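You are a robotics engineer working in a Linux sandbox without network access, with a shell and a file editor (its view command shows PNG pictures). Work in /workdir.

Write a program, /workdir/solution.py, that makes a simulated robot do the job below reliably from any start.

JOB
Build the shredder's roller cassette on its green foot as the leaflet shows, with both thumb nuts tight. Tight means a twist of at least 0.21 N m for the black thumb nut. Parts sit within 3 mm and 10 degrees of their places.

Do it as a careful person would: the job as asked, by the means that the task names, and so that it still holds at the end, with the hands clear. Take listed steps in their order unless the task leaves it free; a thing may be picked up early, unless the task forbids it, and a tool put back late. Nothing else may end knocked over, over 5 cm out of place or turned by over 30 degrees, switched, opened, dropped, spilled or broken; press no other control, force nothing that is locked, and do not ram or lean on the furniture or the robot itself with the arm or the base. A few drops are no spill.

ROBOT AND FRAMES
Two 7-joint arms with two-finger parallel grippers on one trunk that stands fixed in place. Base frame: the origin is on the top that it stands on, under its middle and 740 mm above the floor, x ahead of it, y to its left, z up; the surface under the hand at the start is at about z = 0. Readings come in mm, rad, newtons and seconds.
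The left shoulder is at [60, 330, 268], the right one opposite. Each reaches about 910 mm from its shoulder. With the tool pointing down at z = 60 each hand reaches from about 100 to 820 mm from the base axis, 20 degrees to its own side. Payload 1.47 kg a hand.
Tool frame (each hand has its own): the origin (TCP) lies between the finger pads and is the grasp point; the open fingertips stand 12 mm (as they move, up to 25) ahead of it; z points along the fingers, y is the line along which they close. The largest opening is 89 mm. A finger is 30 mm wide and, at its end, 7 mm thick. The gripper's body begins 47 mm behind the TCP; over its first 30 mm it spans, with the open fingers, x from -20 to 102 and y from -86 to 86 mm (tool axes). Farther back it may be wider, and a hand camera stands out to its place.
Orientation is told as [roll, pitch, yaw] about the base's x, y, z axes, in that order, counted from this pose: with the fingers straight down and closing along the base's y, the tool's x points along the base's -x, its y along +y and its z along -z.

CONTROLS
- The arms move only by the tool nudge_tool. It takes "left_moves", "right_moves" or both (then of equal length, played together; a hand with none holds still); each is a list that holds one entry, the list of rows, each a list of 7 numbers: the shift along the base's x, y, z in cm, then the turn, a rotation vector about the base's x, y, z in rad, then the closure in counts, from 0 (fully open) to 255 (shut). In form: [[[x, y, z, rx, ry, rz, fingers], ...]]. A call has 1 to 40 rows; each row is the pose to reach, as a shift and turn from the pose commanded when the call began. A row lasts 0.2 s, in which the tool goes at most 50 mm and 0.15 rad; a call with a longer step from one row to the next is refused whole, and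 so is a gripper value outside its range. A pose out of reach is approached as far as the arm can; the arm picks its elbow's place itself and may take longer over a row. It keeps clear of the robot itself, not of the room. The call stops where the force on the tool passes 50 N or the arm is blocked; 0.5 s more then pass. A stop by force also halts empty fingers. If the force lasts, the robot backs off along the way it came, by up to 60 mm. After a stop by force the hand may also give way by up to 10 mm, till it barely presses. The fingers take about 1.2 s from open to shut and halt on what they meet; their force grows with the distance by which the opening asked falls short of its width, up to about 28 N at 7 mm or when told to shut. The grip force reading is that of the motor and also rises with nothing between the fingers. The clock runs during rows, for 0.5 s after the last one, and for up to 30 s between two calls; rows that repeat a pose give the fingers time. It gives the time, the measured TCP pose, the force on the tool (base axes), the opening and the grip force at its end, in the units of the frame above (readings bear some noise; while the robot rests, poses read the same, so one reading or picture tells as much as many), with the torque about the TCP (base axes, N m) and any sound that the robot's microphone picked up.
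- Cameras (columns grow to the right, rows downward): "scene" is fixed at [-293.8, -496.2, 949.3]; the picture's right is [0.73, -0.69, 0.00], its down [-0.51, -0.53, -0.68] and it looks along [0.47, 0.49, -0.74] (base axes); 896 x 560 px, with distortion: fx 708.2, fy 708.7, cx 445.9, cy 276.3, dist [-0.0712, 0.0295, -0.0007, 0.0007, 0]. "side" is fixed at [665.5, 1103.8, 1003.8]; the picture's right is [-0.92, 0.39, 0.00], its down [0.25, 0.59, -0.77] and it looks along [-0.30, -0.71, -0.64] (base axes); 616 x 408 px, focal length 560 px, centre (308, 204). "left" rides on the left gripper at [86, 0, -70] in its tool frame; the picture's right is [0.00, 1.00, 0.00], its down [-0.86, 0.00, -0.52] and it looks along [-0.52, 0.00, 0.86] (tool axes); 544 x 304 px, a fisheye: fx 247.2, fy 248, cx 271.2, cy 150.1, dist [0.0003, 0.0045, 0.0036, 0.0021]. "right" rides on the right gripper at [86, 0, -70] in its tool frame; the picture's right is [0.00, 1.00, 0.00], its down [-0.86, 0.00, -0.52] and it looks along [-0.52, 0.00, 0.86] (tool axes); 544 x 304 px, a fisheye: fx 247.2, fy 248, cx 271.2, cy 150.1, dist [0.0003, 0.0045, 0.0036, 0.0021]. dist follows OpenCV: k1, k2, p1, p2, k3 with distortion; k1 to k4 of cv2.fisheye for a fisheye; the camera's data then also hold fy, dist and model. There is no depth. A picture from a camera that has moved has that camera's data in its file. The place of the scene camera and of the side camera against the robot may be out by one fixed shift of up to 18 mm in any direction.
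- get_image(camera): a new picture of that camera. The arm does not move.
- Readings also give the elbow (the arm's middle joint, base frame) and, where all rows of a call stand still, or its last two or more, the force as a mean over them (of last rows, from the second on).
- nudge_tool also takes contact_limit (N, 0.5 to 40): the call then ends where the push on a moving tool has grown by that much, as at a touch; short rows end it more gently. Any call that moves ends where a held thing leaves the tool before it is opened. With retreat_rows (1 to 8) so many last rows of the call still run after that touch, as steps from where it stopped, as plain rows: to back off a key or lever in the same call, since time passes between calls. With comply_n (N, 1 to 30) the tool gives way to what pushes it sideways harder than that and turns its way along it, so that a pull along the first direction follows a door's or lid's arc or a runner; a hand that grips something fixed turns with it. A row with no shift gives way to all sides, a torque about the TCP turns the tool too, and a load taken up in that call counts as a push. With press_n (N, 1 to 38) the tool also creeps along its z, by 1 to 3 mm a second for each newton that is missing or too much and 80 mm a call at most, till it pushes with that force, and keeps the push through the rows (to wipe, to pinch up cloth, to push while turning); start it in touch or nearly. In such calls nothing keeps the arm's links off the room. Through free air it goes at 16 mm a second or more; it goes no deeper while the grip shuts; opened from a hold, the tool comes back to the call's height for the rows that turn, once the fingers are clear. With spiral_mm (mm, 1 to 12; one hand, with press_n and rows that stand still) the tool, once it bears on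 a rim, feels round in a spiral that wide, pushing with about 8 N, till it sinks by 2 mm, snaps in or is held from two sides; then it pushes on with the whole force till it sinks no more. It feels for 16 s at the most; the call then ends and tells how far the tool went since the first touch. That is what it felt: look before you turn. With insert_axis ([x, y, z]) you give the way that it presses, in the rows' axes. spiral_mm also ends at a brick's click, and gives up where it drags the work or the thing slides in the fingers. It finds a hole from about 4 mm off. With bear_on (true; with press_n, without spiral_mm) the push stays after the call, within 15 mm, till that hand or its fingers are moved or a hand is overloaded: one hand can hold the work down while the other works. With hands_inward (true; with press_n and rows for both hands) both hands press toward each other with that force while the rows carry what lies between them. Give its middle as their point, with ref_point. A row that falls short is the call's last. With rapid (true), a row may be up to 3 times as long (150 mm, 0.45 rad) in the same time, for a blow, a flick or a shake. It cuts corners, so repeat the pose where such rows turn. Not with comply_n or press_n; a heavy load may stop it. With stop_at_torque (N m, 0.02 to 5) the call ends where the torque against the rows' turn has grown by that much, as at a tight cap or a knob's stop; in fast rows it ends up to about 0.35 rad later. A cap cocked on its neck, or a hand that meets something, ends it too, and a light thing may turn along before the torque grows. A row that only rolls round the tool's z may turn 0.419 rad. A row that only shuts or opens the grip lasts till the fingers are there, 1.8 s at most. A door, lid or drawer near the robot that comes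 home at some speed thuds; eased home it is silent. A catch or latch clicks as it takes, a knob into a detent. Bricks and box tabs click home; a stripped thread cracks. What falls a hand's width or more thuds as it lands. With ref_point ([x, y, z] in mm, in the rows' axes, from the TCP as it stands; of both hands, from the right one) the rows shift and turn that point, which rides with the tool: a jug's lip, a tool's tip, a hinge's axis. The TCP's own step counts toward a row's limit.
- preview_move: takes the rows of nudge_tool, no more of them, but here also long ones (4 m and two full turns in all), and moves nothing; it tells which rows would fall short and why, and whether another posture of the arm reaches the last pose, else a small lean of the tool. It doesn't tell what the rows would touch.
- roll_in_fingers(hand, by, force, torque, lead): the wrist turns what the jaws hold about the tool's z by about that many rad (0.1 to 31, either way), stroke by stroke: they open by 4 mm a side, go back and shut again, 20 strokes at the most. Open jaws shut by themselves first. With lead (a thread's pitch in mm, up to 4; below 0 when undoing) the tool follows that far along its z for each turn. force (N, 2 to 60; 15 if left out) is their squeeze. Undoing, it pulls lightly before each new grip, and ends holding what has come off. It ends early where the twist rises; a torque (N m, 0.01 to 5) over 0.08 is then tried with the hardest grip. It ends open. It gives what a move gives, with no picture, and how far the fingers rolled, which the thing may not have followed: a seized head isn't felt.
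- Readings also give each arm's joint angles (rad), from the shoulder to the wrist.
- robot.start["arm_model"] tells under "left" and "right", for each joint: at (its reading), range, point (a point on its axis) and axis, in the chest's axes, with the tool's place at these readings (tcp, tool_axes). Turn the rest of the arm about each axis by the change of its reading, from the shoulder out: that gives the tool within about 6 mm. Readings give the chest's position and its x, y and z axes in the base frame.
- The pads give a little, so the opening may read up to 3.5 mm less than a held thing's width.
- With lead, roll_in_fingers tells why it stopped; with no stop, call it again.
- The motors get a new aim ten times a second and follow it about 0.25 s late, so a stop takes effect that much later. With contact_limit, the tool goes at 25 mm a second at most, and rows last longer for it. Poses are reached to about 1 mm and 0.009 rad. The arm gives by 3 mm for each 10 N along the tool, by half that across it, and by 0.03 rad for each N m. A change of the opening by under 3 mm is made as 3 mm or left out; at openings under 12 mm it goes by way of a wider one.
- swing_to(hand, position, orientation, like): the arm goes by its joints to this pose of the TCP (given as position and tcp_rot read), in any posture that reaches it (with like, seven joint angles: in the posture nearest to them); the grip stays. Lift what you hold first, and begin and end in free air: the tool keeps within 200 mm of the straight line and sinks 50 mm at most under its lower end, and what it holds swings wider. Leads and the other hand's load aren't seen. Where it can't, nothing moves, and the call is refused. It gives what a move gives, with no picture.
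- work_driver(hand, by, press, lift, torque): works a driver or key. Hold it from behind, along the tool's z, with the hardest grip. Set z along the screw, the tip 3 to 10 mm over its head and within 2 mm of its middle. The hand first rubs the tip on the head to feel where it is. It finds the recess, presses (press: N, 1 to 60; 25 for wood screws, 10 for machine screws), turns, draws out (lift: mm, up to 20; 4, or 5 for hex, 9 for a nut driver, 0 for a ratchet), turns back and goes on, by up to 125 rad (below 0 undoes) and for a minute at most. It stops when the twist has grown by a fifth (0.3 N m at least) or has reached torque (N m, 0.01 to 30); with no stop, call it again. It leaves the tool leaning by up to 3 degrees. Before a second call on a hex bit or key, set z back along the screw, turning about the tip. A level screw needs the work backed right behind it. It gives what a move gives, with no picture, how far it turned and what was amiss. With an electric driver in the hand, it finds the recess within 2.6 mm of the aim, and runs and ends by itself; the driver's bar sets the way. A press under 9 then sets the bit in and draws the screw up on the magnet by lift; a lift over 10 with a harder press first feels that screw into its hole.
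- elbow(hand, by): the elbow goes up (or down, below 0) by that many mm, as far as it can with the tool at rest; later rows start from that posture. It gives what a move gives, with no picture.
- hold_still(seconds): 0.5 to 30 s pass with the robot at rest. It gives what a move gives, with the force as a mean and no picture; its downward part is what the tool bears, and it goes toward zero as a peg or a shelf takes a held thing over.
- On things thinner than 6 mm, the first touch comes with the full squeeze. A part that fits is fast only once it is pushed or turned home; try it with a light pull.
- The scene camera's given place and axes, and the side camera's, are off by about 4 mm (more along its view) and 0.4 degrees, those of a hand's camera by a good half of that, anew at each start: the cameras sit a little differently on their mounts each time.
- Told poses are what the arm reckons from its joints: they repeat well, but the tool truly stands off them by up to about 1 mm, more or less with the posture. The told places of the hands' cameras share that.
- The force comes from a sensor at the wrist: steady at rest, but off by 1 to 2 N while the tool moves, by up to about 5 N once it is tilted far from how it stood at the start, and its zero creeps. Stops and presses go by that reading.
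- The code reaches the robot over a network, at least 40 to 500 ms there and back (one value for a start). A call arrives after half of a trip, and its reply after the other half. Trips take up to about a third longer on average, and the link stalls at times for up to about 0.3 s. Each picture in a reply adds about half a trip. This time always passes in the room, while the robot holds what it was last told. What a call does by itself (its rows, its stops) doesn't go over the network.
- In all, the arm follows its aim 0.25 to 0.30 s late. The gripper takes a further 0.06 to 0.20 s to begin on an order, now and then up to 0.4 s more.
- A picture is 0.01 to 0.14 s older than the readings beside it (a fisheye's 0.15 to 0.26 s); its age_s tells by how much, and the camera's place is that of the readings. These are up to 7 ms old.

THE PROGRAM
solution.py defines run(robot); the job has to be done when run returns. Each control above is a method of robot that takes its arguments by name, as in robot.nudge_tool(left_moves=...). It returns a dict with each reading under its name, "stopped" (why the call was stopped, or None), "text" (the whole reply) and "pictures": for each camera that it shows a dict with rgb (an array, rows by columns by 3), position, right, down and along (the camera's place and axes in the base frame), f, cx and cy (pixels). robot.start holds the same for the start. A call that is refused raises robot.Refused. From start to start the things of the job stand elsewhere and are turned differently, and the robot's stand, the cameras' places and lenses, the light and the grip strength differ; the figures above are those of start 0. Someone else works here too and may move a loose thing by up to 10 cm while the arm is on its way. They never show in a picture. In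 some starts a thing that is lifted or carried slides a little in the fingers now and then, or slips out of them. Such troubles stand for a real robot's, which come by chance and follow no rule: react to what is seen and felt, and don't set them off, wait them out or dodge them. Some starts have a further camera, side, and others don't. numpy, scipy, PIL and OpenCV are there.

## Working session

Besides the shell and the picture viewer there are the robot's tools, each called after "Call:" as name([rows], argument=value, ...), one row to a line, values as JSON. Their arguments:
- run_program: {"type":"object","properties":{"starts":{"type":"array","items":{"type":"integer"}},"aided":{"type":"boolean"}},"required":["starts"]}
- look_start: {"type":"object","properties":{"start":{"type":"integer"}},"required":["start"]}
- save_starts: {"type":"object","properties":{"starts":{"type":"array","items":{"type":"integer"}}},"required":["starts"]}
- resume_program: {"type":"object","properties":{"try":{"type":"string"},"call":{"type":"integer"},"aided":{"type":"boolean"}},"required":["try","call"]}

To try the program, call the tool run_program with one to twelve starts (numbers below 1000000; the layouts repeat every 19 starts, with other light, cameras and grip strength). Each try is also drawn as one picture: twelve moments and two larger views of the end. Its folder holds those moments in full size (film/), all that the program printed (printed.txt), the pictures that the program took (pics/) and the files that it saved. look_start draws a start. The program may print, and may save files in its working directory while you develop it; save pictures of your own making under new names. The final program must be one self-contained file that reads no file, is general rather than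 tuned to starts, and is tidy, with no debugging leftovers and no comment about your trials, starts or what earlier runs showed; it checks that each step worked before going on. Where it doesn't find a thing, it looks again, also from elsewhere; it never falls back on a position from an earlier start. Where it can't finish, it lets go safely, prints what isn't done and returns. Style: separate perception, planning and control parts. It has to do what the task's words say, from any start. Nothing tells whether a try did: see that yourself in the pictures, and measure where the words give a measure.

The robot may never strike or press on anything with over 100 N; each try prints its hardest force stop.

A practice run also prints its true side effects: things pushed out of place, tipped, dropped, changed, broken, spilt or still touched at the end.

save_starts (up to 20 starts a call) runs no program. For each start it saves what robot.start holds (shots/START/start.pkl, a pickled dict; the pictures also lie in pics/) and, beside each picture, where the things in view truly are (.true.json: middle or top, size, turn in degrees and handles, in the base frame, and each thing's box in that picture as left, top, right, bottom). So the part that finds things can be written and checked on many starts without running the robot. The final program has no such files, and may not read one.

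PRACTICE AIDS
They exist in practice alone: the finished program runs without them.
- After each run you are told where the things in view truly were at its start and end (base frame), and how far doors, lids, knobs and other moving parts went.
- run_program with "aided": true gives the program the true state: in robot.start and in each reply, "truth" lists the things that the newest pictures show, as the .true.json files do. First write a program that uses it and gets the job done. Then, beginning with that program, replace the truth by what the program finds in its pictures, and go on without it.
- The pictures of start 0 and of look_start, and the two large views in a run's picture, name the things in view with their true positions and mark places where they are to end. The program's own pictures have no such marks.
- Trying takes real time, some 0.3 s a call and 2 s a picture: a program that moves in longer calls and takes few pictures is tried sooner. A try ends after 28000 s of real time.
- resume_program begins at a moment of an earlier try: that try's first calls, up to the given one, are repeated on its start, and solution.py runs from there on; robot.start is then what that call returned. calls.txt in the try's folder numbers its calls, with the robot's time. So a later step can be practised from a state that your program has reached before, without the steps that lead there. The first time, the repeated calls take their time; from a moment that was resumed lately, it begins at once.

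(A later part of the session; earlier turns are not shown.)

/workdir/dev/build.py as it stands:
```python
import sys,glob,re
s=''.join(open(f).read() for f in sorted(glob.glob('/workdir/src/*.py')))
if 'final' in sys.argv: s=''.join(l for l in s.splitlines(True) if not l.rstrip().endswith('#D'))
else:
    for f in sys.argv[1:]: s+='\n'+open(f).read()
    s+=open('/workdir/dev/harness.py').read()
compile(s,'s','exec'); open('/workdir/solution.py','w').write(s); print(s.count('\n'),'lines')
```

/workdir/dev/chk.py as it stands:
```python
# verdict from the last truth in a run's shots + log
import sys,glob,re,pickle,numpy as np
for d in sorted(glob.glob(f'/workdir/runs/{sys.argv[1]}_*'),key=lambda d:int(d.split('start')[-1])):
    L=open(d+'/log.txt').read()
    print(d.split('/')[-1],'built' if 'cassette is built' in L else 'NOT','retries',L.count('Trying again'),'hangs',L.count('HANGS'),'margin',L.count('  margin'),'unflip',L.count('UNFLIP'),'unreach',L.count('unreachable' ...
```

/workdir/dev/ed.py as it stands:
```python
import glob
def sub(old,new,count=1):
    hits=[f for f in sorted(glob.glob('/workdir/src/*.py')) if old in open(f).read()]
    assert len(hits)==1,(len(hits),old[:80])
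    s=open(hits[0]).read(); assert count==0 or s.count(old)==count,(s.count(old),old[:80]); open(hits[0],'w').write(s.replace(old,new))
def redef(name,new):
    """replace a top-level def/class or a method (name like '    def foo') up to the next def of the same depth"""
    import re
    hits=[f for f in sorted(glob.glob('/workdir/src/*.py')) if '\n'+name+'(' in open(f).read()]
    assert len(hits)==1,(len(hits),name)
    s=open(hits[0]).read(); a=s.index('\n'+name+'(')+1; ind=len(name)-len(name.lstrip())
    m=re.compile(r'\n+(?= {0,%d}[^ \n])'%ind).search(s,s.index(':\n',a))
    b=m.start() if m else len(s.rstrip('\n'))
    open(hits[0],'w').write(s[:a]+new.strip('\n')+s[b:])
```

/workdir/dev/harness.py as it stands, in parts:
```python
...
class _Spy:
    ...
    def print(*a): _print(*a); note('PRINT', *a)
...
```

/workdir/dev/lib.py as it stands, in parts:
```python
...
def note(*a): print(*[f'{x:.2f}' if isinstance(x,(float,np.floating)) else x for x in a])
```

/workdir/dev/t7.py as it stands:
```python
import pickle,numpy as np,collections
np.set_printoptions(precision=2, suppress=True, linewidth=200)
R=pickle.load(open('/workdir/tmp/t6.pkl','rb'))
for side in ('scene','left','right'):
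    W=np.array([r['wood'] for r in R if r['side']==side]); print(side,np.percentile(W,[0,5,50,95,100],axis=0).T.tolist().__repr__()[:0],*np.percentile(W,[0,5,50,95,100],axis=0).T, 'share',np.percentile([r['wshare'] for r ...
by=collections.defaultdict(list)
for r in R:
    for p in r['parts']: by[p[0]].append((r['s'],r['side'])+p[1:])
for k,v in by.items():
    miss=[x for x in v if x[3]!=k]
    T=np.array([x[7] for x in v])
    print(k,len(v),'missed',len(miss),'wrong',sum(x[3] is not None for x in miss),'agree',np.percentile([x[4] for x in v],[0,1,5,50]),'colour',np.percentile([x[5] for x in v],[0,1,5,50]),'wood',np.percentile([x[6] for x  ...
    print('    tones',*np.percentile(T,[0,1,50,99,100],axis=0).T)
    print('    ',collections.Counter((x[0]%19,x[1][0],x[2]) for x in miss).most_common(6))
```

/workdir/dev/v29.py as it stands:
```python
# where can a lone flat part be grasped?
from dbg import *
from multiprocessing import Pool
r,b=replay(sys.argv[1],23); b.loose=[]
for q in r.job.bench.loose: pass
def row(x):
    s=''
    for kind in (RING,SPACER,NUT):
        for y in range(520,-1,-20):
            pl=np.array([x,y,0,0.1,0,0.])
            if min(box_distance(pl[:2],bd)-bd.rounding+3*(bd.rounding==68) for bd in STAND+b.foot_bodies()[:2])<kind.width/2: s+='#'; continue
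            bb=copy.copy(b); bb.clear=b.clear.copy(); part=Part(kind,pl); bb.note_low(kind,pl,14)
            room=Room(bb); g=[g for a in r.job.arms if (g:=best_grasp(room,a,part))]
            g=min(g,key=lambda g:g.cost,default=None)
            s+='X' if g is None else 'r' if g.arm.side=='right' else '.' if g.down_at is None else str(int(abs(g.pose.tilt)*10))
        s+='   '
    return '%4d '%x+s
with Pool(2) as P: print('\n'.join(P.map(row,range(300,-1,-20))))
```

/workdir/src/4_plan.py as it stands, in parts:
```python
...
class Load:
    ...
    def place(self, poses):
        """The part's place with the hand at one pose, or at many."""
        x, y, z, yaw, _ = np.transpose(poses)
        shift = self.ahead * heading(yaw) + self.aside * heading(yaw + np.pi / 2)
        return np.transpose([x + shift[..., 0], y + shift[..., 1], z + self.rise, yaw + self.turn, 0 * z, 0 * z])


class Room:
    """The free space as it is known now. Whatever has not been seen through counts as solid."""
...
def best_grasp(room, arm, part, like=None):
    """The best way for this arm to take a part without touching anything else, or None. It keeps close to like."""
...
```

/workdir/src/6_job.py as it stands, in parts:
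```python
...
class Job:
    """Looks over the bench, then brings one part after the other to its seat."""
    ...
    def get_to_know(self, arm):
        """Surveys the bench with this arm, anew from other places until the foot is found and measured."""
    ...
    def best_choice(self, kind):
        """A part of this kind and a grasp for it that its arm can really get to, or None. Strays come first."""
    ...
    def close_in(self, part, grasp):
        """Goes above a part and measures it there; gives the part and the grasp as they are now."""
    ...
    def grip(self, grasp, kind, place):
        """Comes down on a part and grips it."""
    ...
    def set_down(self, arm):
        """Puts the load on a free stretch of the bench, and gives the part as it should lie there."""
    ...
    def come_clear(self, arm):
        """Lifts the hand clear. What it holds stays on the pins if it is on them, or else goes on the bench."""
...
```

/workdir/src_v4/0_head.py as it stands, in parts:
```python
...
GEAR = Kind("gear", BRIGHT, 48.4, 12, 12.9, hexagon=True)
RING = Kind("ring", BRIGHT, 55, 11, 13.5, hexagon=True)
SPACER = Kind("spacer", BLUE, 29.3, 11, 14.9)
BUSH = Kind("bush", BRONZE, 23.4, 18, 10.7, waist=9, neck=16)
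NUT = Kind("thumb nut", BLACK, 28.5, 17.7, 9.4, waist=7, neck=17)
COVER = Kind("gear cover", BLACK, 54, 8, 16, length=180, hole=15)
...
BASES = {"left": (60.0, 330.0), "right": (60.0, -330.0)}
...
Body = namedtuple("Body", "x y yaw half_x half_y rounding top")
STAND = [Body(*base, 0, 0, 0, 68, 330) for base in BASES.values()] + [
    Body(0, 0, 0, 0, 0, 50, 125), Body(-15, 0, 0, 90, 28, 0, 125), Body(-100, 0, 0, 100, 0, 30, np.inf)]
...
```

```bash
cd /workdir/dev; cat > e74.py <<'E'
from ed import *
sub('''STAND = [Body(*base, 0, 0, 0, 68, 330) for base in BASES.values()] + [''','''STAND = [Body(*base, 0, 0, 0, radius, top) for base in BASES.values() for radius, top in ((65, 13), (56, 330))] + [''')
E
python3 e74.py; sed -i 's/+3\*(bd.rounding==68)//' v29.py; OMP_NUM_THREADS=1 python3 v29.py 040_start38 | sed -n 8,13p
cat > x_tilt.py <<'E'
# practice only: takes each kind with the steepest tilts and puts it down again
_fc = flat_choices; _want = [None]
def flat_choices(arm, part):
    for cost, pose, down_at in _fc(arm, part):
        if _want[0] is None or pose.tilt == _want[0]: yield cost, pose, down_at
def _build(self):
    for arm in self.arms: self.get_to_know(arm)
    for part in self.bench.loose: part.certain = part.sightings > 1
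    for kind in (GEAR, RING, SPACER, BUSH, NUT, COVER):
        for tilt in (-0.58, 0.66):
            note('STEP', kind.name, 0, tilt, self.link.reading['time']); _want[0] = tilt
            try:
                choice = self.best_choice(kind)
                if choice is None: note('NONE'); continue
                part, grasp = self.close_in(*choice); self.grip(grasp, kind, part.place); self.bench.loose.remove(part)
                part = self.set_down(grasp.arm); part.certain = True; _want[0] = None
                g = best_grasp(Room(self.bench, without=part), grasp.arm, part); was = part.place.copy()
                part, g = self.close_in(part, g); note('RESULT', kind.name, tilt, part.place[:2] - was[:2])
            except Mishap as m:
                print('Trying again, as', m); _want[0] = None; self.come_clear(self.active)
Job.build = _build
E
python3 build.py x_tilt.py
```

```text
 160 22244455555555444220......r   22244445555554444220.......   22244445555554444220.......   
 140 22444555####55544422......r   22444555XXX555544422......r   22444555XXX555544422......r   
 120 224445########544422....44r   2244455######5544422....44r   224445X######5544422....44r   
 100 244455########5544220..44##   244455X######X5544220..4446   244455X######X5544220..4446   
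  80 24444##########544420..4###   244545########5544422..r###   244545########5544422..r###   
  60 44444##########544425.rr###   44455X########X544420.5r###   44455X########X544420.5r###   
1886 lines
```

Call:
run_program(starts=[38,42,41,31], aided=true)

```text
start 38: the program ran to its end; ended at 551 s after 254 calls; force stops 0; side effects: none; picture: runs/046_start38/film.png
truly, at the start (base frame, mm): cream gear middle [85.0, 229.0, 6.0], turned -28.0 degrees; cream gear middle [221.0, 192.0, 6.0], turned 31.0 degrees; black gear cover middle [328.0, -205.0, 4.0], turned 63.0 degrees; ribbed steel ring middle [348.0, 259.0, 6.0], turned 106.0 degrees; blue spacer middle [406.0, -399.0, 6.0], turned 70.0 degrees; ribbed steel ring middle [490.0, 148.0, 6.0], turned -27.0 degrees; blue spacer middle [209.0, 62.0, 6.0], turned 166.0 degrees; ribbed steel ring middle [386.0, 449.0, 6.0], turned 128.0 degrees; blue spacer middle [498.0, -25.0, 6.0], turned 37.0 degrees; ribbed steel ring middle [318.0, 161.0, 6.0], turned 164.0 degrees; blue spacer middle [395.0, -346.0, 6.0], turned -3.0 degrees; ribbed steel ring middle [590.0, 297.0, 6.0], turned -157.0 degrees; blue spacer middle [184.0, -322.0, 6.0], turned -58.0 degrees; green end plate middle [555.0, -322.0, 5.0], turned -67.0 degrees; bronze bush middle [248.0, 8.0, 9.0], turned 155.0 degrees; bronze bush middle [503.0, 242.0, 9.0], turned 34.0 degrees
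truly, at the end (base frame, mm): cream gear middle [27.0, 228.0, 6.0], turned -26.0 degrees; cream gear middle [394.0, 351.0, 6.0], turned 69.0 degrees; black gear cover middle [428.0, -188.0, 4.0], turned 60.0 degrees; ribbed steel ring middle [405.0, 231.0, 6.0], turned 104.0 degrees; blue spacer middle [406.0, -399.0, 6.0], turned 70.0 degrees; ribbed steel ring middle [490.0, 148.0, 6.0], turned -27.0 degrees; blue spacer middle [157.0, 34.0, 6.0], turned 155.0 degrees; ribbed steel ring middle [383.0, 478.0, 6.0], turned 132.0 degrees; blue spacer middle [498.0, -25.0, 6.0], turned 37.0 degrees; ribbed steel ring middle [318.0, 161.0, 6.0], turned 164.0 degrees; blue spacer middle [395.0, -346.0, 6.0], turned -3.0 degrees; ribbed steel ring middle [590.0, 297.0, 6.0], turned -157.0 degrees; blue spacer middle [184.0, -322.0, 6.0], turned -58.0 degrees; green end plate middle [555.0, -322.0, 5.0], turned -67.0 degrees; bronze bush middle [248.0, 8.0, 9.0], turned 155.0 degrees; bronze bush middle [492.0, 398.0, 9.0], turned 54.0 degrees
Trying again, as the fingers missed the gear
The cassette is built and both thumb nuts are tight.
sim 551 s, real 383 s, cpu 26 s, 254 calls, 47 pics

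start 42: the program ran to its end; ended at 619 s after 265 calls; force stops 0; side effects: none; picture: runs/046_start42/film.png
truly, at the start (base frame, mm): cream gear middle [239.0, 254.0, 6.0], turned 128.0 degrees; cream gear middle [146.0, 211.0, 6.0], turned -18.0 degrees; black gear cover middle [193.0, -205.0, 4.0], turned -40.0 degrees; ribbed steel ring middle [167.0, 348.0, 6.0], turned -150.0 degrees; blue spacer middle [213.0, -400.0, 6.0], turned 78.0 degrees; ribbed steel ring middle [363.0, 214.0, 6.0], turned 33.0 degrees; blue spacer middle [477.0, 78.0, 6.0], turned 20.0 degrees; ribbed steel ring middle [224.0, 442.0, 6.0], turned -21.0 degrees; blue spacer middle [461.0, -121.0, 6.0], turned 178.0 degrees; ribbed steel ring middle [490.0, 375.0, 6.0], turned -95.0 degrees; blue spacer middle [213.0, -55.0, 6.0], turned 1.0 degrees; ribbed steel ring middle [481.0, 235.0, 6.0], turned -19.0 degrees; blue spacer middle [450.0, -255.0, 6.0], turned 43.0 degrees; green end plate middle [613.0, -162.0, 5.0], turned 127.0 degrees; bronze bush middle [423.0, 46.0, 9.0], turned -90.0 degrees; bronze bush middle [237.0, 69.0, 9.0], turned 101.0 degrees
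truly, at the end (base frame, mm): cream gear middle [373.0, 451.0, 6.0], turned 168.0 degrees; cream gear middle [146.0, 211.0, 6.0], turned -18.0 degrees; black gear cover middle [383.0, -429.0, 4.0], turned -92.0 degrees; ribbed steel ring middle [167.0, 348.0, 6.0], turned -150.0 degrees; blue spacer middle [213.0, -400.0, 6.0], turned 78.0 degrees; ribbed steel ring middle [363.0, 214.0, 6.0], turned 33.0 degrees; blue spacer middle [477.0, 78.0, 6.0], turned 20.0 degrees; ribbed steel ring middle [292.0, 572.0, 6.0], turned -10.0 degrees; blue spacer middle [427.0, -96.0, 6.0], turned 177.0 degrees; ribbed steel ring middle [490.0, 375.0, 6.0], turned -95.0 degrees; blue spacer middle [213.0, -55.0, 6.0], turned 1.0 degrees; ribbed steel ring middle [481.0, 235.0, 6.0], turned -19.0 degrees; blue spacer middle [450.0, -255.0, 6.0], turned 43.0 degrees; green end plate middle [613.0, -162.0, 5.0], turned 127.0 degrees; bronze bush middle [430.0, 11.0, 9.0], turned -93.0 degrees; bronze bush middle [204.0, 32.0, 9.0], turned 93.0 degrees
The cassette is built and both thumb nuts are tight.
sim 619 s, real 425 s, cpu 26 s, 265 calls, 48 pics

start 41: the program ran to its end; ended at 530 s after 256 calls; force stops 0; side effects: none; picture: runs/046_start41/film.png
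truly, at the start (base frame, mm): cream gear middle [241.0, 199.0, 6.0], turned -145.0 degrees; cream gear middle [296.0, 406.0, 6.0], turned 98.0 degrees; black gear cover middle [359.0, -282.0, 4.0], turned -101.0 degrees; ribbed steel ring middle [286.0, 486.0, 6.0], turned -93.0 degrees; blue spacer middle [102.0, -208.0, 6.0], turned 49.0 degrees; ribbed steel ring middle [418.0, 227.0, 6.0], turned 43.0 degrees; blue spacer middle [162.0, -107.0, 6.0], turned 89.0 degrees; ribbed steel ring middle [99.0, 193.0, 6.0], turned -136.0 degrees; blue spacer middle [391.0, -133.0, 6.0], turned 28.0 degrees; ribbed steel ring middle [448.0, 396.0, 6.0], turned -78.0 degrees; blue spacer middle [163.0, 42.0, 6.0], turned -80.0 degrees; ribbed steel ring middle [607.0, 295.0, 6.0], turned -102.0 degrees; blue spacer middle [425.0, -18.0, 6.0], turned -156.0 degrees; green end plate middle [511.0, -323.0, 5.0], turned -96.0 degrees; bronze bush middle [192.0, 303.0, 9.0], turned 106.0 degrees; bronze bush middle [478.0, 19.0, 9.0], turned -37.0 degrees
truly, at the end (base frame, mm): cream gear middle [429.0, 510.0, 6.0], turned -88.0 degrees; cream gear middle [296.0, 406.0, 6.0], turned 98.0 degrees; black gear cover middle [390.0, -313.0, 4.0], turned -107.0 degrees; ribbed steel ring middle [286.0, 486.0, 6.0], turned -93.0 degrees; blue spacer middle [102.0, -208.0, 6.0], turned 49.0 degrees; ribbed steel ring middle [413.0, 263.0, 6.0], turned 49.0 degrees; blue spacer middle [162.0, -107.0, 6.0], turned 89.0 degrees; ribbed steel ring middle [99.0, 193.0, 6.0], turned -136.0 degrees; blue spacer middle [388.0, -128.0, 6.0], turned 28.0 degrees; ribbed steel ring middle [450.0, 397.0, 6.0], turned -79.0 degrees; blue spacer middle [171.0, 22.0, 6.0], turned -80.0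 degrees; ribbed steel ring middle [607.0, 295.0, 6.0], turned -102.0 degrees; blue spacer middle [425.0, -18.0, 6.0], turned -156.0 degrees; green end plate middle [511.0, -323.0, 5.0], turned -96.0 degrees; bronze bush middle [387.0, 361.0, 9.0], turned 126.0 degrees; bronze bush middle [576.0, 476.0, 9.0], turned 15.0 degrees
Trying again, as the left hand did not get where it was sent (stopped in row 8 (left hand): the held thing left the tool; the commanded pose is now the measured one)
The cassette is built and both thumb nuts are tight.
sim 530 s, real 367 s, cpu 25 s, 256 calls, 47 pics

start 31: the program ran to its end; ended at 555 s after 270 calls; force stops 0; side effects: none; picture: runs/046_start31/film.png
truly, at the start (base frame, mm): cream gear middle [498.0, 121.0, 6.0], turned -84.0 degrees; cream gear middle [251.0, 391.0, 6.0], turned 151.0 degrees; black gear cover middle [137.0, -132.0, 4.0], turned -103.0 degrees; ribbed steel ring middle [404.0, 423.0, 6.0], turned -82.0 degrees; blue spacer middle [227.0, -2.0, 6.0], turned 167.0 degrees; ribbed steel ring middle [94.0, 228.0, 6.0], turned 54.0 degrees; blue spacer middle [261.0, -257.0, 6.0], turned -159.0 degrees; ribbed steel ring middle [557.0, 409.0, 6.0], turned -81.0 degrees; blue spacer middle [367.0, -385.0, 6.0], turned -158.0 degrees; ribbed steel ring middle [234.0, 247.0, 6.0], turned 104.0 degrees; blue spacer middle [288.0, -315.0, 6.0], turned 138.0 degrees; ribbed steel ring middle [417.0, 270.0, 6.0], turned 125.0 degrees; blue spacer middle [401.0, -216.0, 6.0], turned 63.0 degrees; green end plate middle [457.0, -83.0, 5.0], turned 61.0 degrees; bronze bush middle [422.0, 101.0, 9.0], turned 30.0 degrees; bronze bush middle [302.0, -111.0, 9.0], turned 90.0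 degrees
truly, at the end (base frame, mm): cream gear middle [498.0, 121.0, 6.0], turned -84.0 degrees; cream gear middle [331.0, 528.0, 6.0], turned 167.0 degrees; black gear cover middle [115.0, -82.0, 4.0], turned -120.0 degrees; ribbed steel ring middle [404.0, 423.0, 6.0], turned -82.0 degrees; blue spacer middle [203.0, 32.0, 6.0], turned 165.0 degrees; ribbed steel ring middle [94.0, 228.0, 6.0], turned 54.0 degrees; blue spacer middle [261.0, -257.0, 6.0], turned -159.0 degrees; ribbed steel ring middle [540.0, 409.0, 6.0], turned -81.0 degrees; blue spacer middle [367.0, -385.0, 6.0], turned -158.0 degrees; ribbed steel ring middle [234.0, 247.0, 6.0], turned 104.0 degrees; blue spacer middle [288.0, -315.0, 6.0], turned 138.0 degrees; ribbed steel ring middle [417.0, 270.0, 6.0], turned 125.0 degrees; blue spacer middle [401.0, -216.0, 6.0], turned 63.0 degrees; green end plate middle [457.0, -83.0, 5.0], turned 61.0 degrees; bronze bush middle [496.0, 322.0, 9.0], turned 61.0 degrees; bronze bush middle [302.0, -111.0, 9.0], turned 90.0 degrees
The cassette is built and both thumb nuts are tight.
sim 555 s, real 381 s, cpu 26 s, 270 calls, 48 pics
```

```bash
cd /workdir/runs; for s in 38 42 41 31; do echo -n "$s: "; grep -E "^(STEP|RESULT|NONE|PRINT Try)|grip|unreach" 046_start$s/log.txt | awk '/^STEP/{printf "| %s%s ",substr($2,1,4),$(NF-1); next} /grip/{printf "g%s ",$2; next} /RESULT/{sub(/.*\[/,"[");gsub(/ +/," ");printf "%s ",$0; next} {printf "%s ",substr($0,1,24)}'; echo; done; grep -vE "preview|parked" 046_start38/log.txt | awk '/^STEP gear 0 -0.58/{c=1} /^STEP ring/{exit} c' | cut -c1-170
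```

```text
38: | gear-0.58 g38.7 PRINT Trying again, as t | gear0.66 g48.1 [ 0.69 -1.18] | ring-0.58 g55.1 [-0.71 -0.63] | ring0.66 g54.9 [-0.13 -0.21] | spac-0.58 g29.1 [ 0.59 -0.01] | spac0.66 g29.6 [-0.57 0.12] | bush-0.58 g23.9 [ 1.17 -1.05] | bush0.66 g23.9 [1.46 0. ] | thum-0.58 g27.6 [-0.08 -0.7 ] | thum0.66 g28.1 [0.09 1.07] | gear-0.58 g54.1 [ 0.15 -0.09] | gear0.66 g54.1 [-0.3 -0.36] 
42: | gear-0.58 g48.0 [-0.14 -0.45] | gear0.66 g48.0 [-0.58 0.08] | ring-0.58 g55.2 [-0.15 -0.7 ] | ring0.66 g54.7 [-0.36 -0.11] | spac-0.58 g29.3 [ 0.38 -0.34] | spac0.66 g29.5 [ 0.51 -0.15] | bush-0.58 g23.9 [0.53 0.31] | bush0.66 g23.7 [ 0.07 -0.48] | thum-0.58 g28.0 [-0.29 0.62] | thum0.66 g28.0 [ 0.59 -0.17] | gear-0.58 g54.0 [-0.82 -1.02] | gear0.66 g54.0 [-0.41 0.6 ] 
41: | gear-0.58 g47.9 [0.52 0.13] | gear0.66 g47.9 [0.51 0.55] | ring-0.58 g54.7 PRINT Trying again, as t | ring0.66 g54.7 [ 0.11 -0.67] | spac-0.58 g29.6 [-0.29 0.88] | spac0.66 g29.2 [ 0.63 -0.4 ] | bush-0.58 g23.5 [-0.9 0.07] | bush0.66 g24.1 [ 0.82 -0.84] | thum-0.58 g27.9 [0.82 0.13] | thum0.66 g27.9 [ 0.25 -0.88] | gear-0.58 g54.1 [1.72 0.94] | gear0.66 g54.1 [1.62 0.84] 
31: | gear-0.58 g48.1 [-0.2 -0.77] | gear0.66 g48.1 [-0.6 0.59] | ring-0.58 g54.8 [ 0.41 -2.2 ] | ring0.66 g54.8 [ 0.66 -0.88] | spac-0.58 g29.2 [0.2 0.87] | spac0.66 g29.2 [0.19 0.9 ] | bush-0.58 g23.5 [0.43 0.62] | bush0.66 g24.0 [ 0.71 -0.95] | thum-0.58 g28.1 [0.58 0.96] | thum0.66 g28.1 [0.29 0.35] | gear-0.58 g54.0 [0.69 1.12] | gear0.66   unreachable left [211.   unreachable left [204. g54.0 [-0.57 -0.94] 
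STEP gear 0 -0.58 112.10
    pic 24 left call 74
  closer [ 85.36 230.19   0.    -0.5    0.     0.  ] [ 86.99 226.01  28.78   1.94  -0.58] 64 10.37
  grip 38.7 0.1 [-0.09 -0.21 -0.28 -0.   -0.  ]
PRINT Trying again, as the fingers missed the gear
STEP gear 0 0.66 142.10
    pic 25 left call 83
  closer [221.13 193.72   0.    -0.52   0.     0.  ] [224.94 198.32  28.7    0.88   0.66] 64 10.79
  grip 48.1 23.0 [-0.14  0.28  0.5  -0.    0.01]
  carry 17 61.20
    stop 89 stopped in row 10 (left hand): the force on the tool changed by as much as was asked; the commanded pose now lies on the row's line, as far along as the tool 
    pic 26 left call 94
    truth cream gear [394.0, 351.0, 6.0] 69.00 0 tcp [393.9 353.   85.9]
  closer [394.61 351.72   0.     0.14   0.     0.  ] [394.61 351.72  24.29   1.54   0.  ] 64 1.51
RESULT gear 0.66 [ 0.69 -1.18]
```

```bash
cd /workdir; python3 dev/build.py
```

```text
1864 lines
```

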